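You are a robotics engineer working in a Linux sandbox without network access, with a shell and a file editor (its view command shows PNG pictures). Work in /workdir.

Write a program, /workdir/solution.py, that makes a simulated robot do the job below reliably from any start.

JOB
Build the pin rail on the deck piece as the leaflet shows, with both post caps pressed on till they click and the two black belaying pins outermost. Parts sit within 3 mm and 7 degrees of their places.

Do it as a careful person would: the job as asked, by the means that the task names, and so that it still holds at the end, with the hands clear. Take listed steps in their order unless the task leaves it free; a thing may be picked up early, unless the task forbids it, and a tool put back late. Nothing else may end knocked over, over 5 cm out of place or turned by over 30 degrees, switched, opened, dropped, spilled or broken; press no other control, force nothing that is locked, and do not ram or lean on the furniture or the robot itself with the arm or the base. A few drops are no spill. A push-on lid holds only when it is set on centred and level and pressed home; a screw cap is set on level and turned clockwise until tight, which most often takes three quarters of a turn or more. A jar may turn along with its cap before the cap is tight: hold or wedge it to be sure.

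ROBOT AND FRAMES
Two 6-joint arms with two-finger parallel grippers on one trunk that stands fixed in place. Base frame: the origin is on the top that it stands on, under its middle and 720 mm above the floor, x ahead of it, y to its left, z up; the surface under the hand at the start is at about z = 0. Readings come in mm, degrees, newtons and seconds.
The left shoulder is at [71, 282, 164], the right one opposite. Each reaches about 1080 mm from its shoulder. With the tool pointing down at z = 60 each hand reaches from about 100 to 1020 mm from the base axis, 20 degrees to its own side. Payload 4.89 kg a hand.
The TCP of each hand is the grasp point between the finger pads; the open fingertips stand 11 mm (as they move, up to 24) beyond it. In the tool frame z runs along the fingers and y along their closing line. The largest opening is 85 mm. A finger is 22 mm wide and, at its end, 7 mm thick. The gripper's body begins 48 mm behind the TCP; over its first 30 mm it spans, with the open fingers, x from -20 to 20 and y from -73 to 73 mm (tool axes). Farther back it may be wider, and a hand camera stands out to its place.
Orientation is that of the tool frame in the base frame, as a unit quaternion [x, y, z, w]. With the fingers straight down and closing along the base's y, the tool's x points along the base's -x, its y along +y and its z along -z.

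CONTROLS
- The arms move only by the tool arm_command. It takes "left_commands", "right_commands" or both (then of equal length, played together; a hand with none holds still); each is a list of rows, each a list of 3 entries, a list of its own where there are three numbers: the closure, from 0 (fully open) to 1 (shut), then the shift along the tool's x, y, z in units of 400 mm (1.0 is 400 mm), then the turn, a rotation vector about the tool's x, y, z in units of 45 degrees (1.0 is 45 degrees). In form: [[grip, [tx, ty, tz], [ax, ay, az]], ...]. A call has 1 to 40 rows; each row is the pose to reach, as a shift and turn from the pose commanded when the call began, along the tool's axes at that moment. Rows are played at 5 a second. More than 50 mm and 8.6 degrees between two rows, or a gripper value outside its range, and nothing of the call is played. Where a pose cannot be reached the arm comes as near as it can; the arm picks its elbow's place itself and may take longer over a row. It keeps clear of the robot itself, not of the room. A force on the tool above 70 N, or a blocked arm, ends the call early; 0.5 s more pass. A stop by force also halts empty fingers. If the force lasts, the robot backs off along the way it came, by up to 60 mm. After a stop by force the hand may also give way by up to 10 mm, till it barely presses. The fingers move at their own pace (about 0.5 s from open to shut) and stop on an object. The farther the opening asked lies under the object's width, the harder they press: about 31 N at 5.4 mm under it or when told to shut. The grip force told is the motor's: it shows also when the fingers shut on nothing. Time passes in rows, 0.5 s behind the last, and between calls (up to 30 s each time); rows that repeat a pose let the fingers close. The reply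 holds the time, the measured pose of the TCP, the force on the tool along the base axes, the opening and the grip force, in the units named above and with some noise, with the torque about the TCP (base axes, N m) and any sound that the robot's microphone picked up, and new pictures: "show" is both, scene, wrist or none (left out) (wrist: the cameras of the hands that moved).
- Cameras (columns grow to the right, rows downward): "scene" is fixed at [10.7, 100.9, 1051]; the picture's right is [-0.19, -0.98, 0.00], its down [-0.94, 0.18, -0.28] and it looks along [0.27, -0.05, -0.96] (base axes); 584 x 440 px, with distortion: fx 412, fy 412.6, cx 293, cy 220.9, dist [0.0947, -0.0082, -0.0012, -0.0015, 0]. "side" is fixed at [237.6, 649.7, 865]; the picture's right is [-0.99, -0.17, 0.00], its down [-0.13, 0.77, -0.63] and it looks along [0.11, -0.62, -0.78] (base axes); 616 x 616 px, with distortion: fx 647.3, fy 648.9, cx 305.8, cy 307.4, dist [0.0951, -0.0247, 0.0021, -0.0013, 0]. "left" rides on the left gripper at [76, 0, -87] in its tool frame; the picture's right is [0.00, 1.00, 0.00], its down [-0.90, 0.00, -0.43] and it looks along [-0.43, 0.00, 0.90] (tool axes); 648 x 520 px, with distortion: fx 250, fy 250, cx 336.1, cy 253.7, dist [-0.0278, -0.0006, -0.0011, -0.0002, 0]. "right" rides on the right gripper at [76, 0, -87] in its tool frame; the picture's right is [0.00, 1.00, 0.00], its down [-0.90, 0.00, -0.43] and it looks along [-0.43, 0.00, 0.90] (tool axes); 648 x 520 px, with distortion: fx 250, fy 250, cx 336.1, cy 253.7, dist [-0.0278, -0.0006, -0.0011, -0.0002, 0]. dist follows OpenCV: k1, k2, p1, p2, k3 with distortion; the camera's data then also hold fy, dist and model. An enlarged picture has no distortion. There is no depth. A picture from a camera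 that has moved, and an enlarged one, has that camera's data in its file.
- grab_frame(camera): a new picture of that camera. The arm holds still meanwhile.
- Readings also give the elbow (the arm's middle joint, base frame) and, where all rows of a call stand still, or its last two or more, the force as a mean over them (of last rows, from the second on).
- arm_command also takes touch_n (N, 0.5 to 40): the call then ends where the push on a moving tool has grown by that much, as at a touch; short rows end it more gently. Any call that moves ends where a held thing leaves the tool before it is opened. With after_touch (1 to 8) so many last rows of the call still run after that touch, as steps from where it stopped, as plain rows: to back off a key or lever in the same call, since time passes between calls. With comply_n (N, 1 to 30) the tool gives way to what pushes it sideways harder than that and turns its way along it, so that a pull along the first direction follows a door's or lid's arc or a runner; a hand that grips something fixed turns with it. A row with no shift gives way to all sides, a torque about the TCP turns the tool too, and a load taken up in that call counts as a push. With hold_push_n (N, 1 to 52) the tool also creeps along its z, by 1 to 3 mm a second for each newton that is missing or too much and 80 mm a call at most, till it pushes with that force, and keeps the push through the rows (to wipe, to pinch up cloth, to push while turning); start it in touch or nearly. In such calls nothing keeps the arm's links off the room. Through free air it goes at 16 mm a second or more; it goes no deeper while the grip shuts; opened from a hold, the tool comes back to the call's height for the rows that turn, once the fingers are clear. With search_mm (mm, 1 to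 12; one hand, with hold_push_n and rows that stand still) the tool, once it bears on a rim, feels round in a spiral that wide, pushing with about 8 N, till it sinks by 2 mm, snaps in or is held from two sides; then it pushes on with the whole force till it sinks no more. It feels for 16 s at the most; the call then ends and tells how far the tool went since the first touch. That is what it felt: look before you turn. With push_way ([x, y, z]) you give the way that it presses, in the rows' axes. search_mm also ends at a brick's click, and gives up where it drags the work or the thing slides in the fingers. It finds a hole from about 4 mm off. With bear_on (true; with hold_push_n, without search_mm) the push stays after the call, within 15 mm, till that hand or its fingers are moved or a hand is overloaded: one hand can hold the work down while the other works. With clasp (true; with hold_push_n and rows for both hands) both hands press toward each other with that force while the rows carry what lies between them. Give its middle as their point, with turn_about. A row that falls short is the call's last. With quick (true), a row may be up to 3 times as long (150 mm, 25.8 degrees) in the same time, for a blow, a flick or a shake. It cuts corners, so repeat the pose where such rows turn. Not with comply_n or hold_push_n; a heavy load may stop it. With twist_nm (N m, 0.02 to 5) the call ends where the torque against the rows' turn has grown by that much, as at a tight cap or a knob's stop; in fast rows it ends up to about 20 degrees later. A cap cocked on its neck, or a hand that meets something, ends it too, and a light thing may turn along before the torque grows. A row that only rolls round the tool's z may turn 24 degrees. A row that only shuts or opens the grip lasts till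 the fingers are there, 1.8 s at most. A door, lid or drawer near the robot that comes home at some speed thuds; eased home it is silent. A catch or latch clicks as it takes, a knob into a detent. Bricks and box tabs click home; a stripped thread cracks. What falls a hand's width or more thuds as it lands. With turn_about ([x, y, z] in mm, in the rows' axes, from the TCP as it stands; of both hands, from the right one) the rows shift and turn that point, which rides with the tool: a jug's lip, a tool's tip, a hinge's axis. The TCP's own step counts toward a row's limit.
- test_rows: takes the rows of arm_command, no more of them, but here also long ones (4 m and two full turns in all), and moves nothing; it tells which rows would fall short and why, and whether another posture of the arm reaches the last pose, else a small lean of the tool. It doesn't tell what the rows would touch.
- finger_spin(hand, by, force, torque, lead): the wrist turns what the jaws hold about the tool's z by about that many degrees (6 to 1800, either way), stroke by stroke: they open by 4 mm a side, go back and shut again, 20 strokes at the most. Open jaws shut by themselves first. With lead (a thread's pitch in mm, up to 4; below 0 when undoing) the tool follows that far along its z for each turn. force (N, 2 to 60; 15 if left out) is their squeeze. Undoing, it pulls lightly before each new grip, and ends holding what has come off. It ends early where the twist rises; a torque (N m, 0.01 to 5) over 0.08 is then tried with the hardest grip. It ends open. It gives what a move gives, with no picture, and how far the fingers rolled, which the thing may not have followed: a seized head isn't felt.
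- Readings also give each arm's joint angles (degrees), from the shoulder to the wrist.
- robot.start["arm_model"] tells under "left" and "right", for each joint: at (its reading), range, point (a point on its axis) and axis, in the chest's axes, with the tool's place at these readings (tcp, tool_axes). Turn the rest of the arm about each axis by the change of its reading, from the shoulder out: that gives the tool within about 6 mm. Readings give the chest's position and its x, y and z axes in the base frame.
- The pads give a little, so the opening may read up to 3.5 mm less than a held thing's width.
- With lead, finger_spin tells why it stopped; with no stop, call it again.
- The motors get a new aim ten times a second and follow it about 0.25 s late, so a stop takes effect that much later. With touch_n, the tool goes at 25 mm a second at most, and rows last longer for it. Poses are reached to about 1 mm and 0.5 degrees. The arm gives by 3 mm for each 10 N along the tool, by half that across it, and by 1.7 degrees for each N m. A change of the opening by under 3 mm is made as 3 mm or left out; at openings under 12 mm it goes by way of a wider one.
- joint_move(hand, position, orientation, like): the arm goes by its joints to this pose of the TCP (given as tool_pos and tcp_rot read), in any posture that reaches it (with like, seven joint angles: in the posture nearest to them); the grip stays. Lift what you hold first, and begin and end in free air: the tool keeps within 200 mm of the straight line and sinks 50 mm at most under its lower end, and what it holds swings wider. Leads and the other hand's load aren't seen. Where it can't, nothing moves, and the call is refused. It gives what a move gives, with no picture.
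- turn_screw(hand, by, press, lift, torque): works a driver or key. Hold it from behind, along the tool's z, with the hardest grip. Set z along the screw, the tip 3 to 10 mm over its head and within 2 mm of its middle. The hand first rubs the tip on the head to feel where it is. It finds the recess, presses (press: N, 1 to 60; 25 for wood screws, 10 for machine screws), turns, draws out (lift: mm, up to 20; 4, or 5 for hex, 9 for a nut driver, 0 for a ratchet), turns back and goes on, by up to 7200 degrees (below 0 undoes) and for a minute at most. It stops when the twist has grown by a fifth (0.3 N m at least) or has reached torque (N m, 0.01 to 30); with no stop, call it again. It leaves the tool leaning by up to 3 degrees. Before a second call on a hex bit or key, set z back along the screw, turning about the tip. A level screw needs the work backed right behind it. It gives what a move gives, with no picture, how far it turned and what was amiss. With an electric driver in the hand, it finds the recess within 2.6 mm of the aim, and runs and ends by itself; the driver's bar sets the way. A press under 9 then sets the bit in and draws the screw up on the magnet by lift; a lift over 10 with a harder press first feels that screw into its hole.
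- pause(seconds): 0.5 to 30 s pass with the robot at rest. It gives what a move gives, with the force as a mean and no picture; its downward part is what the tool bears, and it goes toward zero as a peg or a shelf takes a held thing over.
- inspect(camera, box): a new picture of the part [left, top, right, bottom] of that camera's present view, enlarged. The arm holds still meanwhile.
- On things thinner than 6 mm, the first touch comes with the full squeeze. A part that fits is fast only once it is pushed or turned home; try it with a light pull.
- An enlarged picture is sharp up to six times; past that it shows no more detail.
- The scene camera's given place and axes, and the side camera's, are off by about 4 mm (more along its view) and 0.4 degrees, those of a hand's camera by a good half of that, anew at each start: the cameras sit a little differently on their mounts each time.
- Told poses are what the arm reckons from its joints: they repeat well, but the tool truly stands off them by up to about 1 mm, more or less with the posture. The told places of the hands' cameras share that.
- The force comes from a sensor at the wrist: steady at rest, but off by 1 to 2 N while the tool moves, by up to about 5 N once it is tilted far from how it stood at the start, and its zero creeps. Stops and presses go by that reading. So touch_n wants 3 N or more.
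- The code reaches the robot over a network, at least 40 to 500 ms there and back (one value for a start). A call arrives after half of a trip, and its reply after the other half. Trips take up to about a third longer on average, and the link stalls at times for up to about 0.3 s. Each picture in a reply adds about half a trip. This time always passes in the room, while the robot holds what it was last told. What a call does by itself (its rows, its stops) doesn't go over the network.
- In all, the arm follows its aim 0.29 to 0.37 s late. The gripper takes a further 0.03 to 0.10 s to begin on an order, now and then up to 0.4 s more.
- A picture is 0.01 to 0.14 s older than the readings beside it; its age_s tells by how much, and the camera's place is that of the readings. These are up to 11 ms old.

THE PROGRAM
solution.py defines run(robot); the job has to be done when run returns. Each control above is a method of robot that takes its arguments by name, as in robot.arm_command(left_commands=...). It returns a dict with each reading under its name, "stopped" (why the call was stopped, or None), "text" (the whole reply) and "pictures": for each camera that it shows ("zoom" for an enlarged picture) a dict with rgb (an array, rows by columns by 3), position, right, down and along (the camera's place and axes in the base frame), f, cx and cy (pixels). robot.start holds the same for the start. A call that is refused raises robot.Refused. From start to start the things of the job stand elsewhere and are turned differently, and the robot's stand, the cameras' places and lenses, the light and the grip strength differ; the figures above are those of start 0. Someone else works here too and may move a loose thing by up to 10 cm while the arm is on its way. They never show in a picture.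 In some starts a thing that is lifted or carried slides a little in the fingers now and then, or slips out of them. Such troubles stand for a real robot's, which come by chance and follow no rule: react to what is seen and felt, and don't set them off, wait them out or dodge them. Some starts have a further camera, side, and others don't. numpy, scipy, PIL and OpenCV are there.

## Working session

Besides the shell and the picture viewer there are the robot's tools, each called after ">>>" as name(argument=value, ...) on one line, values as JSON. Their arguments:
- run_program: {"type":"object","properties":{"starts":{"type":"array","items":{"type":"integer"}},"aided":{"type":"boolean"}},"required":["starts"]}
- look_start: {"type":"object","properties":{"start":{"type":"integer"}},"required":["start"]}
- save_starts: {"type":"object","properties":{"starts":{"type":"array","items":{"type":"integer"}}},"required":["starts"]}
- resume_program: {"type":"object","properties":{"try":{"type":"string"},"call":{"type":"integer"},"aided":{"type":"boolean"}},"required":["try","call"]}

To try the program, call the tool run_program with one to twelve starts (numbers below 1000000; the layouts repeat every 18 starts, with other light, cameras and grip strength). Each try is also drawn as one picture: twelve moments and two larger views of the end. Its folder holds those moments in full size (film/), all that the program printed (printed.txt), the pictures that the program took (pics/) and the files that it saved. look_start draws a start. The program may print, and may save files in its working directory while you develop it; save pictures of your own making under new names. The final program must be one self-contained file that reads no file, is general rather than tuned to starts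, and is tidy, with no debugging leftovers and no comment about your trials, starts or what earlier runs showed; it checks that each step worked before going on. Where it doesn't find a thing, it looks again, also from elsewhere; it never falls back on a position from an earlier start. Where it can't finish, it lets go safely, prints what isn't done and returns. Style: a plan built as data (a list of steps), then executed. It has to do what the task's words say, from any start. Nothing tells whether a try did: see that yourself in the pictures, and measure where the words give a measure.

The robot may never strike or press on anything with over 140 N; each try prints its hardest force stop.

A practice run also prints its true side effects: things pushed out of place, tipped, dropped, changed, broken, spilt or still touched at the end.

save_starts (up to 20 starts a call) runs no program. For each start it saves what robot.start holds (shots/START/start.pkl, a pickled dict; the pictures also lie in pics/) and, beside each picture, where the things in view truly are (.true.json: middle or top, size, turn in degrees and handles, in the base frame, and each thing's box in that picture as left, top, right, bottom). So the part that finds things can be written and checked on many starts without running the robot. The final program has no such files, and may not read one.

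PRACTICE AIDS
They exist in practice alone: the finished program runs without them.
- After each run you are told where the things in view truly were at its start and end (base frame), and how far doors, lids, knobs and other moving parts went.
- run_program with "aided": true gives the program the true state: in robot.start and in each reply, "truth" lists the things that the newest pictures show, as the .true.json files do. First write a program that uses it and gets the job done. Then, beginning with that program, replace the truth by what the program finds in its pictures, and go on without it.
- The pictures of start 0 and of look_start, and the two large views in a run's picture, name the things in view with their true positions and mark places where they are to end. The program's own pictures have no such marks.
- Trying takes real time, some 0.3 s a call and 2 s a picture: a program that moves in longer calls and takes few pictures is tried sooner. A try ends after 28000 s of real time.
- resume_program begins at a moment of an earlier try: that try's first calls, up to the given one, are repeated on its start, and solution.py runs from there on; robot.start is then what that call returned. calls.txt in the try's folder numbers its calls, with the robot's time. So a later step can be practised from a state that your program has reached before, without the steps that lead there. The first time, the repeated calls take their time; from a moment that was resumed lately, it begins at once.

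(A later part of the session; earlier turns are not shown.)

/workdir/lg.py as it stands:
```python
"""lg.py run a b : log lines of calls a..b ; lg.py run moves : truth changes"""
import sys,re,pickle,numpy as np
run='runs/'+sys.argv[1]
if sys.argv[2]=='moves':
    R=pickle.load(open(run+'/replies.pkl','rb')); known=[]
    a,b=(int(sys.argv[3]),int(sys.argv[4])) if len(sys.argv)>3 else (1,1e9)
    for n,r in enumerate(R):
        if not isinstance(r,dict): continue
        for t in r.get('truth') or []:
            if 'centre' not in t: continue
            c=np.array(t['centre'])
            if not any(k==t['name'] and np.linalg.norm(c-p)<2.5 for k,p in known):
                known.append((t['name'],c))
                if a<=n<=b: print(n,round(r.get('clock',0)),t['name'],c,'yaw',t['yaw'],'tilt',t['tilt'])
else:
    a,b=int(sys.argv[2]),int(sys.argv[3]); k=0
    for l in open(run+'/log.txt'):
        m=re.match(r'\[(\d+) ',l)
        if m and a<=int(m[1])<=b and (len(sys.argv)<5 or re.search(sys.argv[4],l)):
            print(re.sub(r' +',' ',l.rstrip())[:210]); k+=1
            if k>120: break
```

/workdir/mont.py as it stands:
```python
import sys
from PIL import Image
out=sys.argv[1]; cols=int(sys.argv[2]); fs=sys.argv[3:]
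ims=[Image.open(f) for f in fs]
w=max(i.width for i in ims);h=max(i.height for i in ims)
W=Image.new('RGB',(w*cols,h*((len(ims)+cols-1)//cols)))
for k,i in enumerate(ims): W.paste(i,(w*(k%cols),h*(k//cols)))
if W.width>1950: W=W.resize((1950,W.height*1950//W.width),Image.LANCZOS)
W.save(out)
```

>>> run_program(starts=[48,53,54,55,56,57,58,59,60,61,62,63], aided=true)

```text
start 48: the program ran to its end; ended at 954 s after 599 calls; force stops 0; side effects: none; picture: runs/025_start48/film.png
truly, at the start (base frame, mm): bitt post middle [340.0, 125.0, 60.0], turned -90.0 degrees; bitt post middle [340.0, 180.0, 60.0], turned -90.0 degrees; pin rail middle [155.0, -32.0, 15.0], turned -116.0 degrees; iron belaying pin middle [345.0, -280.0, 40.0], turned -90.0 degrees; wooden belaying pin middle [345.0, -225.0, 40.0], turned -90.0 degrees; wooden belaying pin middle [280.0, -225.0, 40.0], turned -90.0 degrees; wooden belaying pin middle [280.0, -280.0, 40.0], turned -90.0 degrees; wooden belaying pin middle [215.0, -280.0, 40.0], turned -90.0 degrees; iron belaying pin middle [215.0, -225.0, 40.0], turned -90.0 degrees; post cap middle [169.0, 204.0, 21.0], turned -120.0 degrees; post cap middle [153.0, 161.0, 12.0], turned 95.0 degrees; pin rail leaflet middle [575.0, -56.0, 133.0], turned -90.0 degrees; deck piece middle [280.0, -50.0, 22.0], turned -90.0 degrees; pin rail board middle [290.0, -50.0, 16.0], turned -90.0 degrees
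truly, at the end (base frame, mm): bitt post middle [280.0, -154.0, 71.0], turned -90.0 degrees; bitt post middle [280.0, 54.0, 71.0], turned -90.0 degrees; pin rail middle [280.0, -49.0, 107.0], turned -90.0 degrees; iron belaying pin middle [280.0, -119.0, 113.0], turned -150.0 degrees; wooden belaying pin middle [280.0, -91.0, 113.0], turned -150.0 degrees; wooden belaying pin middle [280.0, -35.0, 113.0], turned -90.0 degrees; wooden belaying pin middle [280.0, -63.0, 113.0], turned 179.0 degrees; wooden belaying pin middle [279.0, -8.0, 113.0], turned -90.0 degrees; iron belaying pin middle [279.0, 21.0, 113.0], turned -150.0 degrees; post cap middle [280.0, -154.0, 126.0], turned -119.0 degrees; post cap middle [280.0, 54.0, 126.0], turned -119.0 degrees; pin rail leaflet middle [575.0, -56.0, 133.0], turned -90.0 degrees
Trouble with 'set the right post': the left hand finds no free way
Trouble with 'set the right post': the left hand finds no free way
Trouble with 'set the right post': the left hand finds no free way
Trouble with 'set the right post': the left hand finds no free way
Trouble with 'set the right post': the left hand finds no free way
Trouble with 'lay the rail': the rail slipped out of the fingers
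Trouble with 'set the right cap': the cap was not reached, as the fingers touched something
Trouble with 'set the left cap': the cap was not reached, as the fingers touched something
Trouble with 'set the left cap': the cap does not sit in its seat
The pin rail is built.

start 53: the program ran to its end; ended at 1067 s after 574 calls; force stops 0; side effects: none; picture: runs/025_start53/film.png
truly, at the start (base frame, mm): bitt post middle [290.0, 225.0, 60.0], turned -90.0 degrees; bitt post middle [290.0, 280.0, 60.0], turned -90.0 degrees; pin rail middle [101.0, 43.0, 11.0], turned 89.0 degrees; iron belaying pin middle [295.0, -180.0, 40.0], turned -90.0 degrees; wooden belaying pin middle [295.0, -125.0, 40.0], turned -90.0 degrees; wooden belaying pin middle [230.0, -125.0, 40.0], turned -90.0 degrees; wooden belaying pin middle [230.0, -180.0, 40.0], turned -90.0 degrees; wooden belaying pin middle [165.0, -180.0, 40.0], turned -90.0 degrees; iron belaying pin middle [165.0, -125.0, 40.0], turned -90.0 degrees; post cap middle [249.0, 307.0, 21.0], turned -45.0 degrees; post cap middle [116.0, 216.0, 21.0], turned 102.0 degrees; pin rail leaflet middle [505.0, 73.0, 133.0], turned -92.0 degrees
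truly, at the end (base frame, mm): bitt post middle [231.0, 154.0, 71.0], turned -90.0 degrees; bitt post middle [231.0, -54.0, 71.0], turned -90.0 degrees; pin rail middle [231.0, 49.0, 107.0], turned 90.0 degrees; iron belaying pin middle [231.0, 119.0, 113.0], turned -150.0 degrees; wooden belaying pin middle [231.0, 7.0, 113.0], turned 17.0 degrees; wooden belaying pin middle [231.0, 35.0, 113.0], turned -57.0 degrees; wooden belaying pin middle [231.0, 91.0, 113.0], turned -30.0 degrees; wooden belaying pin middle [231.0, 63.0, 113.0], turned -150.0 degrees; iron belaying pin middle [231.0, -21.0, 113.0], turned 167.0 degrees; post cap middle [231.0, -54.0, 126.0], turned -45.0 degrees; post cap middle [231.0, 154.0, 126.0], turned 134.0 degrees
Trouble with 'set the right post': the post slipped out of the fingers
Trouble with 'set a black pin in hole 1': the black pin slipped out of the fingers
Trouble with 'set a wooden pin in hole 2': the wooden pin slipped out of the fingers
Trouble with 'set a wooden pin in hole 2': the right arm did not arrive (stopped in row 7 (right hand): the arm was blocked (arm near the robot's body); the commanded pose is now the measured one)
The pin rail is built.

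start 54: the program ran to its end; ended at 773 s after 457 calls; force stops 0; side effects: none; picture: runs/025_start54/film.png
truly, at the start (base frame, mm): bitt post middle [390.0, 175.0, 60.0], turned -90.0 degrees; bitt post middle [390.0, 230.0, 60.0], turned -90.0 degrees; pin rail middle [199.0, 226.0, 13.0], turned -105.0 degrees; iron belaying pin middle [395.0, -230.0, 40.0], turned -90.0 degrees; wooden belaying pin middle [395.0, -175.0, 40.0], turned -90.0 degrees; wooden belaying pin middle [330.0, -175.0, 40.0], turned -90.0 degrees; wooden belaying pin middle [330.0, -230.0, 40.0], turned -90.0 degrees; wooden belaying pin middle [265.0, -230.0, 40.0], turned -90.0 degrees; iron belaying pin middle [265.0, -175.0, 40.0], turned -90.0 degrees; post cap middle [313.0, 272.0, 12.0], turned -152.0 degrees; post cap middle [450.0, 243.0, 21.0], turned 130.0 degrees; pin rail leaflet middle [593.0, 20.0, 133.0], turned -90.0 degrees; deck piece middle [330.0, 0.0, 22.0], turned -90.0 degrees; pin rail board middle [340.0, 0.0, 16.0], turned -90.0 degrees
truly, at the end (base frame, mm): bitt post middle [330.0, -104.0, 71.0], turned -90.0 degrees; bitt post middle [330.0, 104.0, 71.0], turned -90.0 degrees; pin rail middle [330.0, -1.0, 107.0], turned -90.0 degrees; iron belaying pin middle [330.0, -71.0, 113.0], turned -150.0 degrees; wooden belaying pin middle [330.0, -43.0, 113.0], turned -150.0 degrees; wooden belaying pin middle [330.0, 13.0, 113.0], turned -91.0 degrees; wooden belaying pin middle [330.0, -15.0, 113.0], turned -150.0 degrees; wooden belaying pin middle [330.0, 41.0, 113.0], turned -30.0 degrees; iron belaying pin middle [330.0, 69.0, 113.0], turned -150.0 degrees; post cap middle [330.0, 104.0, 126.0], turned -72.0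 degrees; post cap middle [330.0, -104.0, 126.0], turned 135.0 degrees
Trouble with 'set the right post': the post slipped out of the fingers
Trouble with 'lay the rail': the rail slipped out of the fingers
Trouble with 'set the right cap': the cap slipped out of the fingers
Trouble with 'set the left cap': the cap was not reached, as the fingers touched something
The pin rail is built.

start 55: the program ran to its end; ended at 1112 s after 636 calls; force stops 0; side effects: none; picture: runs/025_start55/film.png
truly, at the start (base frame, mm): bitt post middle [390.0, 125.0, 60.0], turned -90.0 degrees; bitt post middle [390.0, 180.0, 60.0], turned -90.0 degrees; pin rail middle [243.0, -50.0, 16.0], turned -90.0 degrees; iron belaying pin middle [395.0, -280.0, 40.0], turned -90.0 degrees; wooden belaying pin middle [395.0, -225.0, 40.0], turned -90.0 degrees; wooden belaying pin middle [330.0, -225.0, 40.0], turned -90.0 degrees; wooden belaying pin middle [330.0, -280.0, 40.0], turned -90.0 degrees; wooden belaying pin middle [265.0, -280.0, 40.0], turned -90.0 degrees; iron belaying pin middle [265.0, -225.0, 40.0], turned -90.0 degrees; post cap middle [432.0, 176.0, 21.0], turned 145.0 degrees; post cap middle [256.0, 125.0, 21.0], turned 5.0 degrees; pin rail leaflet middle [593.0, -30.0, 133.0], turned -87.0 degrees; deck piece middle [330.0, -50.0, 22.0], turned -90.0 degrees; pin rail board middle [340.0, -50.0, 16.0], turned -90.0 degrees
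truly, at the end (base frame, mm): bitt post middle [330.0, -154.0, 71.0], turned -90.0 degrees; bitt post middle [330.0, 54.0, 71.0], turned -90.0 degrees; pin rail middle [331.0, -50.0, 107.0], turned -90.0 degrees; iron belaying pin middle [330.0, -120.0, 113.0], turned -151.0 degrees; wooden belaying pin middle [330.0, -92.0, 113.0], turned -150.0 degrees; wooden belaying pin middle [331.0, -8.0, 113.0], turned -90.0 degrees; wooden belaying pin middle [331.0, -64.0, 113.0], turned -30.0 degrees; wooden belaying pin middle [331.0, -36.0, 113.0], turned -31.0 degrees; iron belaying pin middle [331.0, 21.0, 113.0], turned -150.0 degrees; post cap middle [330.0, -154.0, 126.0], turned 148.0 degrees; post cap middle [330.0, 54.0, 126.0], turned 1.0 degrees; pin rail leaflet middle [593.0, -30.0, 133.0], turned -87.0 degrees
Trouble with 'lay the rail': the rail does not go into its seat
Trouble with 'lay the rail': the rail does not go into its seat
The pin rail is built.

start 56: the program ran to its end; ended at 756 s after 440 calls; force stops 0; side effects: none; picture: runs/025_start56/film.png
truly, at the start (base frame, mm): bitt post middle [390.0, 125.0, 60.0], turned -90.0 degrees; bitt post middle [390.0, 180.0, 60.0], turned -90.0 degrees; pin rail middle [202.0, -171.0, 13.0], turned -85.0 degrees; iron belaying pin middle [395.0, -280.0, 40.0], turned -90.0 degrees; wooden belaying pin middle [395.0, -225.0, 40.0], turned -90.0 degrees; wooden belaying pin middle [330.0, -225.0, 40.0], turned -90.0 degrees; wooden belaying pin middle [330.0, -280.0, 40.0], turned -90.0 degrees; wooden belaying pin middle [265.0, -280.0, 40.0], turned -90.0 degrees; iron belaying pin middle [265.0, -225.0, 40.0], turned -90.0 degrees; post cap middle [220.0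, 142.0, 21.0], turned 147.0 degrees; post cap middle [319.0, 205.0, 21.0], turned 45.0 degrees; pin rail leaflet middle [611.0, -38.0, 133.0], turned -92.0 degrees; deck piece middle [330.0, -50.0, 22.0], turned -90.0 degrees; pin rail board middle [340.0, -50.0, 16.0], turned -90.0 degrees
truly, at the end (base frame, mm): bitt post middle [330.0, -154.0, 71.0], turned -90.0 degrees; bitt post middle [330.0, 54.0, 71.0], turned -90.0 degrees; pin rail middle [330.0, -50.0, 107.0], turned -90.0 degrees; iron belaying pin middle [395.0, -280.0, 40.0], turned -90.0 degrees; wooden belaying pin middle [395.0, -225.0, 40.0], turned -90.0 degrees; wooden belaying pin middle [330.0, -225.0, 40.0], turned -90.0 degrees; wooden belaying pin middle [330.0, -280.0, 40.0], turned -90.0 degrees; wooden belaying pin middle [265.0, -280.0, 40.0], turned -90.0 degrees; iron belaying pin middle [265.0, -225.0, 40.0], turned -90.0 degrees; post cap middle [330.0, 54.0, 128.0], turned 152.0 degrees; post cap middle [330.0, -154.0, 126.0], turned 45.0 degrees; pin rail leaflet middle [611.0, -38.0, 133.0], turned -92.0 degrees; deck piece middle [330.0, -50.0, 22.0], turned -90.0 degrees; pin rail board middle [340.0, -50.0, 16.0], turned -90.0 degrees
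Trouble with 'set the right cap': the cap slipped out of the fingers
Trouble with 'set the left cap': the hand has no room for the cap as it is held
Trouble with 'set the left cap': the cap was not between the fingers
Trouble with 'press the left cap': the cap does not sit on its post
Trouble with 'set the right post': the post has left its seat
Trouble with 'set the left post': the post has left its seat
Trouble with 'lay the rail': the rail has left its seat
^^^^^^^^^^^^^^^^^^
  File "solution.py", line 1674, in is_seated
    seated = shows_at(view, part, self.sight(view, seat, looks_left > 0), tolerance)
                                  ~~~~~~~~~~^^^^^^^^^^^^^^^^^^^^^^^^^^^^
  File "solution.py", line 1639, in sight
    return self.sight(view, seat)
           ~~~~~~~~~~^^^^^^^^^^^^
  File "solution.py", line 1636, in sight
    aligns(view, rim, Freedom(frame, 0.5, 0.5, 0.01, 0.01, 0.01, 0.1))
    ~~~~~~^^^^^^^^^^^^^^^^^^^^^^^^^^^^^^^^^^^^^^^^^^^^^^^^^^^^^^^^^^^^
  File "solution.py", line 1569, in aligns
    worked = fit([(view, body) for body in bodies], {view: freedom}) > FOUND
             ~~~^^^^^^^^^^^^^^^^^^^^^^^^^^^^^^^^^^^^^^^^^^^^^^^^^^^^
  File "solution.py", line 2009, in fit
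    fr=_sys._getframe(1); v=sights[0][0]; before=v.pose; r=_fit(sights,free,*a)
                            ~~~~~~^^^
IndexError: list index out of range

start 57: the program ran to its end; ended at 2265 s after 1209 calls; force stops 0; side effects: none; picture: runs/025_start57/film.png
truly, at the start (base frame, mm): bitt post middle [290.0, 175.0, 60.0], turned -90.0 degrees; bitt post middle [290.0, 230.0, 60.0], turned -90.0 degrees; pin rail middle [141.0, 90.0, 16.0], turned 88.0 degrees; iron belaying pin middle [295.0, -230.0, 40.0], turned -90.0 degrees; wooden belaying pin middle [295.0, -175.0, 40.0], turned -90.0 degrees; wooden belaying pin middle [230.0, -175.0, 40.0], turned -90.0 degrees; wooden belaying pin middle [230.0, -230.0, 40.0], turned -90.0 degrees; wooden belaying pin middle [165.0, -230.0, 40.0], turned -90.0 degrees; iron belaying pin middle [165.0, -175.0, 40.0], turned -90.0 degrees; post cap middle [225.0, 190.0, 21.0], turned 137.0 degrees; post cap middle [251.0, 274.0, 12.0], turned -141.0 degrees; pin rail leaflet middle [531.0, -27.0, 133.0], turned -91.0 degrees
truly, at the end (base frame, mm): bitt post middle [231.0, -104.0, 71.0], turned -90.0 degrees; bitt post middle [231.0, 104.0, 71.0], turned -90.0 degrees; pin rail middle [231.0, 0.0, 107.0], turned 90.0 degrees; iron belaying pin middle [231.0, 69.0, 113.0], turned -150.0 degrees; wooden belaying pin middle [231.0, -42.0, 113.0], turned -30.0 degrees; wooden belaying pin middle [231.0, -14.0, 113.0], turned -90.0 degrees; wooden belaying pin middle [231.0, 14.0, 113.0], turned -120.0 degrees; wooden belaying pin middle [231.0, 42.0, 113.0], turned -60.0 degrees; iron belaying pin middle [231.0, -71.0, 113.0], turned -135.0 degrees; post cap middle [231.0,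 -104.0, 126.0], turned 136.0 degrees; post cap middle [231.0, 104.0, 126.0], turned 133.0 degrees; pin rail leaflet middle [531.0, -27.0, 133.0], turned -91.0 degrees
Trouble with 'set a black pin in hole 1': the hand has no room for the black pin as it is held
Trouble with 'set a black pin in hole 1': the black pin does not come to lie handily
Trouble with 'set a black pin in hole 1': the black pin does not come to lie handily
Trouble with 'set a black pin in hole 1': the black pin does not come to lie handily
The pin rail is built.

start 58: the program ran to its end; ended at 1614 s after 795 calls; force stops 0; side effects: none; picture: runs/025_start58/film.png
truly, at the start (base frame, mm): bitt post middle [390.0, 175.0, 60.0], turned -90.0 degrees; bitt post middle [390.0, 230.0, 60.0], turned -90.0 degrees; pin rail middle [202.0, 36.0, 15.0], turned 120.0 degrees; iron belaying pin middle [395.0, -230.0, 40.0], turned -90.0 degrees; wooden belaying pin middle [395.0, -175.0, 40.0], turned -90.0 degrees; wooden belaying pin middle [330.0, -175.0, 40.0], turned -90.0 degrees; wooden belaying pin middle [330.0, -230.0, 40.0], turned -90.0 degrees; wooden belaying pin middle [265.0, -230.0, 40.0], turned -90.0 degrees; iron belaying pin middle [265.0, -175.0, 40.0], turned -90.0 degrees; post cap middle [344.0, 274.0, 12.0], turned -67.0 degrees; post cap middle [337.0, 228.0, 21.0], turned 99.0 degrees; pin rail leaflet middle [613.0, -18.0, 133.0], turned -87.0 degrees; deck piece middle [330.0, 0.0, 22.0], turned -90.0 degrees; pin rail board middle [340.0, 0.0, 16.0], turned -90.0 degrees
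truly, at the end (base frame, mm): bitt post middle [330.0, -104.0, 71.0], turned -90.0 degrees; bitt post middle [330.0, 104.0, 71.0], turned -90.0 degrees; pin rail middle [330.0, -1.0, 107.0], turned 90.0 degrees; iron belaying pin middle [330.0, -71.0, 113.0], turned -31.0 degrees; wooden belaying pin middle [510.0, -104.0, 6.0], turned -164.0 degrees; wooden belaying pin middle [330.0, -15.0, 113.0], turned -91.0 degrees; wooden belaying pin middle [330.0, -43.0, 113.0], turned 16.0 degrees; wooden belaying pin middle [330.0, 13.0, 113.0], turned -149.0 degrees; iron belaying pin middle [330.0, 69.0, 113.0], turned 110.0 degrees; post cap middle [330.0, 104.0, 126.0], turned 21.0 degrees; post cap middle [330.0, -104.0, 126.0], turned 104.0 degrees; pin rail leaflet middle [613.0, -18.0, 133.0], turned -87.0 degrees
Trouble with 'set the right cap': the cap is not to be seen where it was
Trouble with 'set a wooden pin in hole 2': the wooden pin slipped out of the fingers
Trouble with 'set a wooden pin in hole 2': the wooden pin slipped out of the fingers
Trouble with 'set a wooden pin in hole 5': the wooden pin lies where no hand can take it
Trouble with 'set a wooden pin in hole 5': the wooden pin lies where no hand can take it
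Trouble with 'set a wooden pin in hole 5': the wooden pin lies where no hand can take it
Trouble with 'set a wooden pin in hole 5': the wooden pin lies where no hand can take it
Trouble with 'set a wooden pin in hole 5': the wooden pin lies where no hand can take it
Trouble with 'set a black pin in hole 6': the black pin slipped out of the fingers
Trouble with 'set a wooden pin in hole 5': the wooden pin lies where no hand can take it
Trouble with 'set a wooden pin in hole 5': the wooden pin lies where no hand can take it
Trouble with 'set a wooden pin in hole 5': the wooden pin lies where no hand can take it
Trouble with 'set a wooden pin in hole 5': the wooden pin lies where no hand can take it
Trouble with 'set a wooden pin in hole 5': the wooden pin lies where no hand can take it
Trouble with 'set a wooden pin in hole 5': the wooden pin lies where no hand can take it
Trouble with 'set a wooden pin in hole 5': the wooden pin lies where no hand can take it
Trouble with 'set a wooden pin in hole 5': the wooden pin lies where no hand can take it
Trouble with 'set a wooden pin in hole 5': the wooden pin lies where no hand can take it
Trouble with 'set a wooden pin in hole 5': the wooden pin lies where no hand can take it
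Not done: set a wooden pin in hole 5

start 59: the program ran to its end; ended at 1082 s after 564 calls; force stops 0; side effects: none; picture: runs/025_start59/film.png
truly, at the start (base frame, mm): bitt post middle [390.0, 125.0, 60.0], turned -90.0 degrees; bitt post middle [390.0, 180.0, 60.0], turned -90.0 degrees; pin rail middle [211.0, -44.0, 16.0], turned 117.0 degrees; iron belaying pin middle [395.0, -280.0, 40.0], turned -90.0 degrees; wooden belaying pin middle [395.0, -225.0, 40.0], turned -90.0 degrees; wooden belaying pin middle [330.0, -225.0, 40.0], turned -90.0 degrees; wooden belaying pin middle [330.0, -280.0, 40.0], turned -90.0 degrees; wooden belaying pin middle [265.0, -280.0, 40.0], turned -90.0 degrees; iron belaying pin middle [265.0, -225.0, 40.0], turned -90.0 degrees; post cap middle [184.0, 201.0, 9.0], turned -102.0 degrees; post cap middle [258.0, 189.0, 21.0], turned -34.0 degrees; pin rail leaflet middle [593.0, -45.0, 133.0], turned -87.0 degrees; deck piece middle [330.0, -50.0, 22.0], turned -90.0 degrees; pin rail board middle [340.0, -50.0, 16.0], turned -90.0 degrees
truly, at the end (base frame, mm): bitt post middle [331.0, -154.0, 71.0], turned -90.0 degrees; bitt post middle [330.0, 54.0, 71.0], turned -90.0 degrees; pin rail middle [330.0, -50.0, 107.0], turned 90.0 degrees; iron belaying pin middle [331.0, -120.0, 113.0], turned -108.0 degrees; wooden belaying pin middle [331.0, -92.0, 113.0], turned 134.0 degrees; wooden belaying pin middle [330.0, -8.0, 113.0], turned -90.0 degrees; wooden belaying pin middle [331.0, -64.0, 113.0], turned -150.0 degrees; wooden belaying pin middle [330.0, -36.0, 113.0], turned -150.0 degrees; iron belaying pin middle [330.0, 20.0, 113.0], turned -149.0 degrees; post cap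 middle [330.0, 54.0, 126.0], turned -63.0 degrees; post cap middle [331.0, -154.0, 126.0], turned -30.0 degrees; pin rail leaflet middle [593.0, -45.0, 133.0], turned -87.0 degrees
Trouble with 'set the right cap': the cap slipped out of the fingers
Trouble with 'set a black pin in hole 1': the black pin slipped out of the fingers
Trouble with 'set a wooden pin in hole 2': the wooden pin slipped out of the fingers
The pin rail is built.

start 60: the program ran to its end; ended at 1016 s after 539 calls; force stops 0; side effects: none; picture: runs/025_start60/film.png
truly, at the start (base frame, mm): bitt post middle [390.0, 175.0, 60.0], turned -90.0 degrees; bitt post middle [390.0, 230.0, 60.0], turned -90.0 degrees; pin rail middle [306.0, -268.0, 13.0], turned 180.0 degrees; iron belaying pin middle [395.0, -230.0, 40.0], turned -90.0 degrees; wooden belaying pin middle [395.0, -175.0, 40.0], turned -90.0 degrees; wooden belaying pin middle [330.0, -175.0, 40.0], turned -90.0 degrees; wooden belaying pin middle [330.0, -230.0, 40.0], turned -90.0 degrees; wooden belaying pin middle [265.0, -230.0, 40.0], turned -90.0 degrees; iron belaying pin middle [265.0, -175.0, 40.0], turned -90.0 degrees; post cap middle [485.0, 255.0, 10.0], turned -97.0 degrees; post cap middle [344.0, 253.0, 21.0], turned -45.0 degrees; pin rail leaflet middle [605.0, -25.0, 133.0], turned -97.0 degrees; deck piece middle [330.0, 0.0, 22.0], turned -90.0 degrees; pin rail board middle [340.0, 0.0, 16.0], turned -90.0 degrees
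truly, at the end (base frame, mm): bitt post middle [330.0, -104.0, 71.0], turned -90.0 degrees; bitt post middle [331.0, 104.0, 71.0], turned -90.0 degrees; pin rail middle [331.0, -1.0, 107.0], turned -90.0 degrees; iron belaying pin middle [331.0, -71.0, 113.0], turned -52.0 degrees; wooden belaying pin middle [331.0, -43.0, 113.0], turned 160.0 degrees; wooden belaying pin middle [331.0, 42.0, 113.0], turned -90.0 degrees; wooden belaying pin middle [331.0, -15.0, 113.0], turned -149.0 degrees; wooden belaying pin middle [331.0, 13.0, 113.0], turned -150.0 degrees; iron belaying pin middle [331.0, 69.0, 113.0], turned -18.0 degrees; post cap middle [331.0, 104.0, 126.0], turned -75.0 degrees; post cap middle [330.0, -104.0, 126.0], turned -136.0 degrees; pin rail leaflet middle [605.0, -25.0, 133.0], turned -97.0 degrees
Trouble with 'lay the rail': the rail slipped out of the fingers
Trouble with 'set the right cap': the cap slipped out of the fingers
Trouble with 'set the right cap': the cap was not between the fingers
Trouble with 'set a wooden pin in hole 2': the wooden pin slipped out of the fingers
The pin rail is built.

start 61: the program ran to its end; ended at 1839 s after 1057 calls; force stops 0; side effects: none; picture: runs/025_start61/film.png
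truly, at the start (base frame, mm): bitt post middle [390.0, 275.0, 60.0], turned -90.0 degrees; bitt post middle [390.0, 330.0, 60.0], turned -90.0 degrees; pin rail middle [247.0, 309.0, 16.0], turned 89.0 degrees; iron belaying pin middle [395.0, -130.0, 40.0], turned -90.0 degrees; wooden belaying pin middle [395.0, -75.0, 40.0], turned -90.0 degrees; wooden belaying pin middle [330.0, -75.0, 40.0], turned -90.0 degrees; wooden belaying pin middle [330.0, -130.0, 40.0], turned -90.0 degrees; wooden belaying pin middle [265.0, -130.0, 40.0], turned -90.0 degrees; iron belaying pin middle [265.0, -75.0, 40.0], turned -90.0 degrees; post cap middle [300.0, 275.0, 21.0], turned -90.0 degrees; post cap middle [307.0, 392.0, 9.0], turned -124.0 degrees; pin rail leaflet middle [612.0, 137.0, 133.0], turned -90.0 degrees; deck piece middle [330.0, 100.0, 22.0], turned -90.0 degrees; pin rail board middle [340.0, 100.0, 16.0], turned -90.0 degrees
truly, at the end (base frame, mm): bitt post middle [330.0, -4.0, 71.0], turned -90.0 degrees; bitt post middle [330.0, 204.0, 71.0], turned -90.0 degrees; pin rail middle [330.0, 100.0, 107.0], turned 90.0 degrees; iron belaying pin middle [395.0, -130.0, 40.0], turned -90.0 degrees; wooden belaying pin middle [395.0, -75.0, 40.0], turned -90.0 degrees; wooden belaying pin middle [330.0, -75.0, 40.0], turned -90.0 degrees; wooden belaying pin middle [330.0, -130.0, 40.0], turned -90.0 degrees; wooden belaying pin middle [265.0, -130.0, 40.0], turned -90.0 degrees; iron belaying pin middle [265.0, -75.0, 40.0], turned -90.0 degrees; post cap middle [330.0, 203.0, 128.0], turned -141.0 degrees; post cap middle [330.0, -4.0, 126.0], turned -167.0 degrees; pin rail leaflet middle [612.0, 137.0, 133.0], turned -90.0 degrees
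Trouble with 'set the right cap': the cap does not sit in its seat
Trouble with 'set the right cap': the cap slipped out of the fingers
Trouble with 'set the left cap': the cap lies where no hand can take it
Trouble with 'set the left cap': the cap lies where no hand can take it
Trouble with 'press the left cap': the cap does not sit on its post
Trouble with 'set the left cap': no loose cap is to be seen
Trouble with 'set the left cap': no loose cap is to be seen
Trouble with 'set the left cap': no loose cap is to be seen
Trouble with 'set the left cap': no loose cap is to be seen
Trouble with 'set the left cap': no loose cap is to be seen
Trouble with 'set the left cap': no loose cap is to be seen
Trouble with 'set the left cap': the cap is not to be seen where it was
Trouble with 'set the left cap': no loose cap is to be seen
Trouble with 'set the left cap': no loose cap is to be seen
Trouble with 'set the left cap': no loose cap is to be seen
Not done: set the left cap, press the left cap, set a black pin in hole 1, set a wooden pin in hole 2, set a wooden pin in hole 3, set a wooden pin in hole 4, set a wooden pin in hole 5, set a black pin in hole 6

start 62: the program ran to its end; ended at 638 s after 374 calls; force stops 0; side effects: none; picture: runs/025_start62/film.png
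truly, at the start (base frame, mm): bitt post middle [390.0, 175.0, 60.0], turned -90.0 degrees; bitt post middle [390.0, 230.0, 60.0], turned -90.0 degrees; pin rail middle [202.0, 4.0, 14.0], turned -66.0 degrees; iron belaying pin middle [395.0, -230.0, 40.0], turned -90.0 degrees; wooden belaying pin middle [395.0, -175.0, 40.0], turned -90.0 degrees; wooden belaying pin middle [330.0, -175.0, 40.0], turned -90.0 degrees; wooden belaying pin middle [330.0, -230.0, 40.0], turned -90.0 degrees; wooden belaying pin middle [265.0, -230.0, 40.0], turned -90.0 degrees; iron belaying pin middle [265.0, -175.0, 40.0], turned -90.0 degrees; post cap middle [298.0, 271.0, 12.0], turned 166.0 degrees; post cap middle [203.0, 253.0, 12.0], turned -159.0 degrees; pin rail leaflet middle [628.0, -81.0, 133.0], turned -91.0 degrees; deck piece middle [330.0, 0.0, 22.0], turned -90.0 degrees; pin rail board middle [340.0, 0.0, 16.0], turned -90.0 degrees
truly, at the end (base frame, mm): bitt post middle [330.0, -104.0, 71.0], turned -90.0 degrees; bitt post middle [330.0, 104.0, 71.0], turned -90.0 degrees; pin rail middle [330.0, 0.0, 107.0], turned -90.0 degrees; iron belaying pin middle [330.0, -70.0, 113.0], turned -30.0 degrees; wooden belaying pin middle [329.0, -43.0, 113.0], turned -150.0 degrees; wooden belaying pin middle [329.0, 14.0, 113.0], turned -90.0 degrees; wooden belaying pin middle [329.0, -15.0, 113.0], turned -150.0 degrees; wooden belaying pin middle [330.0, 41.0, 113.0], turned -30.0 degrees; iron belaying pin middle [329.0, 70.0, 113.0], turned -150.0 degrees; post cap middle [330.0, -104.0, 126.0], turned -114.0 degrees; post cap middle [330.0, 104.0, 126.0], turned -157.0 degrees; pin rail leaflet middle [628.0, -81.0, 133.0], turned -91.0 degrees
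The pin rail is built.

start 63: the program ran to its end; ended at 705 s after 365 calls; force stops 0; side effects: none; picture: runs/025_start63/film.png
truly, at the start (base frame, mm): bitt post middle [390.0, 175.0, 60.0], turned -90.0 degrees; bitt post middle [390.0, 230.0, 60.0], turned -90.0 degrees; pin rail middle [238.0, 85.0, 16.0], turned 80.0 degrees; iron belaying pin middle [395.0, -230.0, 40.0], turned -90.0 degrees; wooden belaying pin middle [395.0, -175.0, 40.0], turned -90.0 degrees; wooden belaying pin middle [330.0, -175.0, 40.0], turned -90.0 degrees; wooden belaying pin middle [330.0, -230.0, 40.0], turned -90.0 degrees; wooden belaying pin middle [265.0, -230.0, 40.0], turned -90.0 degrees; iron belaying pin middle [265.0, -175.0, 40.0], turned -90.0 degrees; post cap middle [366.0, 274.0, 12.0], turned 73.0 degrees; post cap middle [271.0, 257.0, 21.0], turned 50.0 degrees; pin rail leaflet middle [616.0, 3.0, 133.0], turned -86.0 degrees; deck piece middle [330.0, 0.0, 22.0], turned -90.0 degrees; pin rail board middle [340.0, 0.0, 16.0], turned -90.0 degrees
truly, at the end (base frame, mm): bitt post middle [330.0, -104.0, 71.0], turned -90.0 degrees; bitt post middle [330.0, 104.0, 71.0], turned -90.0 degrees; pin rail middle [330.0, 0.0, 107.0], turned 90.0 degrees; iron belaying pin middle [330.0, -70.0, 113.0], turned -150.0 degrees; wooden belaying pin middle [330.0, -42.0, 113.0], turned -31.0 degrees; wooden belaying pin middle [329.0, 14.0, 113.0], turned -90.0 degrees; wooden belaying pin middle [330.0, -14.0, 113.0], turned -31.0 degrees; wooden belaying pin middle [329.0, 42.0, 113.0], turned -53.0 degrees; iron belaying pin middle [329.0, 70.0, 113.0], turned -30.0 degrees; post cap middle [330.0, 104.0, 126.0], turned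 -16.0 degrees; post cap middle [330.0, -104.0, 126.0], turned 50.0 degrees; pin rail leaflet middle [616.0, 3.0, 133.0], turned -86.0 degrees
The pin rail is built.
```

```bash
cd /workdir; for s in 56 61; do echo == $s; grep -E ">>>" runs/025_start$s/log.txt | cut -c1-140 | head -24; done
```

```text
== 56
[1 0s] >>> fixtures scene True 0.55 [327.13 -54.2 ] [609.13 -38.16] -3.0000000000000004
[2 0s] >>> fixtures side True 0.41 [329.97 -52.98] [611.98 -40.98] -3.0000000000000004
[7 11s] >>> fixtures scene True 0.54 [327.09 -54.18] [609.09 -38.13] -3.0000000000000004
[8 11s] >>> fixtures side True 0.80 [329.92 -52.99] [611.93 -40.98] -3.0000000000000004
[11 18s] >>> fixtures right True 0.30 [327.93 -47.97] [609.89 -35.94] -3.0000000000000004
[88 143s] >>> Done: set the right post
[110 177s] >>> Done: set the left post
[136 221s] >>> Done: lay the rail
[149 242s] >>> Trouble with 'set the right cap': the cap slipped out of the fingers
[186 298s] >>> Done: set the right cap
[226 383s] >>> Trouble with 'set the left cap': the hand has no room for the cap as it is held
[293 526s] >>> Trouble with 'set the left cap': the cap was not between the fingers
[333 586s] >>> Done: set the left cap
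[348 609s] >>> Done: press the right cap
[348 609s] >>> INJECT deck [33. -7.  0.  0.  0.  3.] press the left cap
[369 644s] >>> Trouble with 'press the left cap': the cap does not sit on its post
[389 671s] >>> Trouble with 'set the right post': the post has left its seat
[408 704s] >>> Trouble with 'set the left post': the post has left its seat
[425 729s] >>> Trouble with 'lay the rail': the rail has left its seat
== 61
[1 0s] >>> fixtures scene True 0.64 [334.45  96.29] [616.44 136.29] 0.0
[2 0s] >>> fixtures side True 0.51 [327.27 105.26] [605.24 145.34] 0.0
[7 9s] >>> fixtures scene True 0.41 [334.46  96.27] [616.45 136.27] 0.0
[8 9s] >>> fixtures side True 0.52 [327.28 105.27] [605.24 145.34] 0.0
[11 16s] >>> fixtures right True 0.40 [333.5  100.71] [615.48 140.7 ] 0.0
[99 156s] >>> Done: set the right post
[122 191s] >>> Done: set the left post
[147 229s] >>> Done: lay the rail
[147 229s] >>> INJECT deck [ 14. -30.   0.   0.   0. -10.] set the right cap
[194 305s] >>> Trouble with 'set the right cap': the cap does not sit in its seat
[254 395s] >>> Trouble with 'set the right cap': the cap slipped out of the fingers
[327 525s] >>> Done: set the right cap
[327 525s] >>> Trouble with 'set the left cap': the cap lies where no hand can take it
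[341 569s] >>> Trouble with 'set the left cap': the cap lies where no hand can take it
[469 869s] >>> Done: set the left cap
[482 886s] >>> Done: press the right cap
[482 886s] >>> INJECT deck [-11.  14.   0.   0.   0.  -9.] press the left cap
[502 913s] >>> Trouble with 'press the left cap': the cap does not sit on its post
[566 1001s] >>> Trouble with 'set the left cap': no loose cap is to be seen
[608 1076s] >>> Trouble with 'set the left cap': no loose cap is to be seen
[672 1181s] >>> Trouble with 'set the left cap': no loose cap is to be seen
[711 1239s] >>> Trouble with 'set the left cap': no loose cap is to be seen
[777 1354s] >>> Trouble with 'set the left cap': no loose cap is to be seen
[826 1444s] >>> Trouble with 'set the left cap': no loose cap is to be seen
```

```bash
cd /workdir && python3 lg.py 025_start56 349 369 | grep -v cmd | cut -c1-170 | head -24; echo; python3 lg.py 025_start61 483 566 | grep -v -E "cmd|test" | cut -c1-190 | head -50; python3 mont.py tmp/m.png 3 $(ls runs/025_start56/o*_track.jpg | awk -F_ '$3>348' | head -2) $(ls runs/025_start56/o*_sight.jpg | awk -F_ '$3>348' | head -1) $(ls runs/025_start61/o*_track.jpg | awk -F_ '$3>482' | head -3)
```

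```text
[352 613s] sight q 0.10 [ 1.74 0.22 -0.04] [-0.03 -0.02 0.08]
[355 617s] face right 0.3s [363. -57. 22.] from [258. -57. 387.] lean 8
[356 617s] held deck 2.3s q 0.63 fill 0.52 [294.8 -45.5 21.9] err [-35.2 4.5 -0.1] inhand [ 87.6 10.23 266.25] [ -7.93 0.1 -56.74]
[356 617s] sight q 0.10 [ 1.74 0.22 -0.04] [-0.03 -0.02 0.08]
[356 617s] misfit shows_at cap [ 0.41 -6.88] q 0.00
[359 626s] face right 0.3s [357. 47. 131.] from [426. 166. 352.] lean 25
[360 626s] sight q 0.16 [-2.35 -2.83 0.28] [-0.01 -0.03 -0.21]
[364 636s] face right 0.4s [363. -57. 22.] from [ 363. -368. 241.] lean 27
[365 636s] held deck 2.2s q 0.45 fill 0.46 [329.7 -50.2 21.9] err [-0.3 -0.2 -0.1] inhand [-113.98 34.21 239.58] [-25.95 -0.27 -51.08]
[365 636s] sight q 0.16 [-2.35 -2.83 0.28] [-0.01 -0.03 -0.21]
[365 636s] misfit shows_at cap [ 0.24 -1.02] q 0.00
[368 644s] face right 0.3s [357. 47. 131.] from [321. -14. 381.] lean 8
[369 644s] sight q 0.29 [ 2.95 -2.45 -0.14] [ 0.04 -0.06 -0.65]
[369 644s] misfit shows_at cap [ 1.39 -0.45] q 0.00
[369 644s] >>> Trouble with 'press the left cap': the cap does not sit on its post

[486 890s] sight q 0.11 [-0.47 0.68 -0.02] [0.01 0.01 0.02]
[489 894s] face left 0.2s [320. 113. 22.] from [216. 113. 388.] lean 8
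[490 894s] held deck 1.9s q 0.47 fill 0.42 [312.7 99.4 22. ] err [-17.3 -0.6 -0. ] inhand [ 28.72 -13.03 276.12] [ -7.93 0.01 -56.74]
[490 894s] sight q 0.11 [-0.47 0.68 -0.02] [0.01 0.01 0.02]
[490 894s] misfit shows_at cap [ 0.55 -6.49] q 0.10
[493 902s] face left 0.3s [336. 216. 131.] from [336. -46. 314.] lean 27
[494 902s] sight q 0.24 [-1.63 -1.6 -0.3 ] [0.01 0.03 0.25]
[497 906s] face left 0.2s [320. 113. 22.] from [ 166. -156. 240.] lean 28
[498 906s] held deck 1.9s q 0.70 fill 0.86 [331.1 98.6 21.9] err [ 1.1 -1.4 -0.1] inhand [-105.1 -14.89 232.73] [-25.19 9.34 -50.6 ]
[498 906s] sight q 0.24 [-1.63 -1.6 -0.3 ] [0.01 0.03 0.25]
[498 906s] misfit shows_at cap [1.58 1.49] q 0.09
[501 913s] face left 0.2s [336. 216. 131.] from [264. 217. 381.] lean 8
[502 913s] sight q 0.16 [-1.09 -1.13 -0.01] [-0.02 0.02 0.04]
[502 913s] misfit shows_at cap [ 1.56 -2.97] q 0.03
[502 913s] >>> Trouble with 'press the left cap': the cap does not sit on its post
[505 917s] face left 0.2s [320. 113. 74.] from [ 59. 113. 257.] lean 27
[506 917s] sight q 0.18 [-0.36 0.03 0.45] [ 0.09 -0.01 -0.13]
[509 922s] face left 0.2s [320. 113. 22.] from [320. 219. 387.] lean 12
[510 922s] held deck 1.1s q 0.80 fill 0.86 [330.9 99.3 22. ] err [ 0.9 -0.7 -0. ] inhand [ 5.81 -5.13 278.62] [ -3.66 -10.8 -56.15]
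[510 922s] sight q 0.88 [-0.72 -1.15 0.95] [0.04 0.24 0.19]
[510 922s] rim q 0.95 [ 0.03 -0.04 -0. ] [-0. 0. 0.01]
[510 922s] misfit shows_at post [0.1 0.05] q 1.00
[510 922s] sight q 0.88 [-0.63 -0.56 1.05] [0.02 0.24 0.06]
[510 922s] rim q 0.87 [ 0.02 0.03 -0. ] [ 0. 0. -0.01]
[510 922s] misfit shows_at post [0.46 0.05] q 0.65
[510 922s] sight q 0.89 [ 0.12 -0.36 1.02] [0.04 0.24 0.06]
[510 922s] rim q 0.84 [0.07 0.01 0. ] [-0. 0. -0.03]
[510 922s] misfit shows_at rail [0.73 0.04] q 0.89
[510 922s] sight q 0.89 [ 0.29 -0.23 0.93] [0.05 0.24 0.06]
[510 922s] rim q 0.92 [ 0.08 -0.05 -0. ] [-0. 0. -0.02]
[510 922s] misfit shows_at cap [0. 0.] q 0.00
[513 928s] face left 0.2s [330. -6. 133.] from [258. -6. 384.] lean 8
[514 928s] sight q 0.99 [0.46 0.57 0.36] [-0.11 -0.1 -0.2 ]
[514 928s] rim q 0.98 [-0.01 -0.01 0. ] [-0. -0. -0.02]
[514 928s] misfit shows_at cap [ 0.25 -0.81] q 0.91
[514 928s] sight q 0.89 [-0.02 -0.32 0.94] [0.05 0.24 0.14]
[514 928s] rim q 0.92 [ 0.08 -0.05 -0. ] [-0. 0. -0.02]
[514 928s] misfit shows_at cap [ 0.21 -0.18] q 0.00
[517 934s] face left 0.2s [330. -6. 131.] from [331. 256. 315.] lean 27
[518 934s] sight q 0.93 [-0.02 0.79 0.21] [ 0.09 -0.04 -0.23]
[518 934s] rim q 0.93 [-0. -0.03 0. ] [-0. -0. -0.]
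[518 934s] misfit shows_at cap [ 0.27 -0.03] q 0.83
[521 939s] face left 0.2s [336. 216. 30.] from [337. 321. 396.] lean 12
[522 939s] holders ['black pin', 'black pin', 'wooden pin', 'wooden pin', 'wooden pin', 'wooden pin', 'post', 'post', 'rail', 'cap']
[522 939s] blobs 522 cap [(0.79, [330.0, 151.0])]
[525 944s] face left 0.3s [330. 151. 20.] from [ 68. 152. 204.] lean 27
[529 948s] face left 0.3s [331. -41. 9.] from [225. -41. 374.] lean 8
[533 953s] face left 0.4s [331. 239. 9.] from [ 20. 240. 226.] lean 27
[534 953s] holders ['black pin', 'black pin', 'wooden pin', 'wooden pin', 'wooden pin', 'wooden pin', 'post', 'post', 'rail', 'cap']
[534 953s] blobs 530 cap []
```

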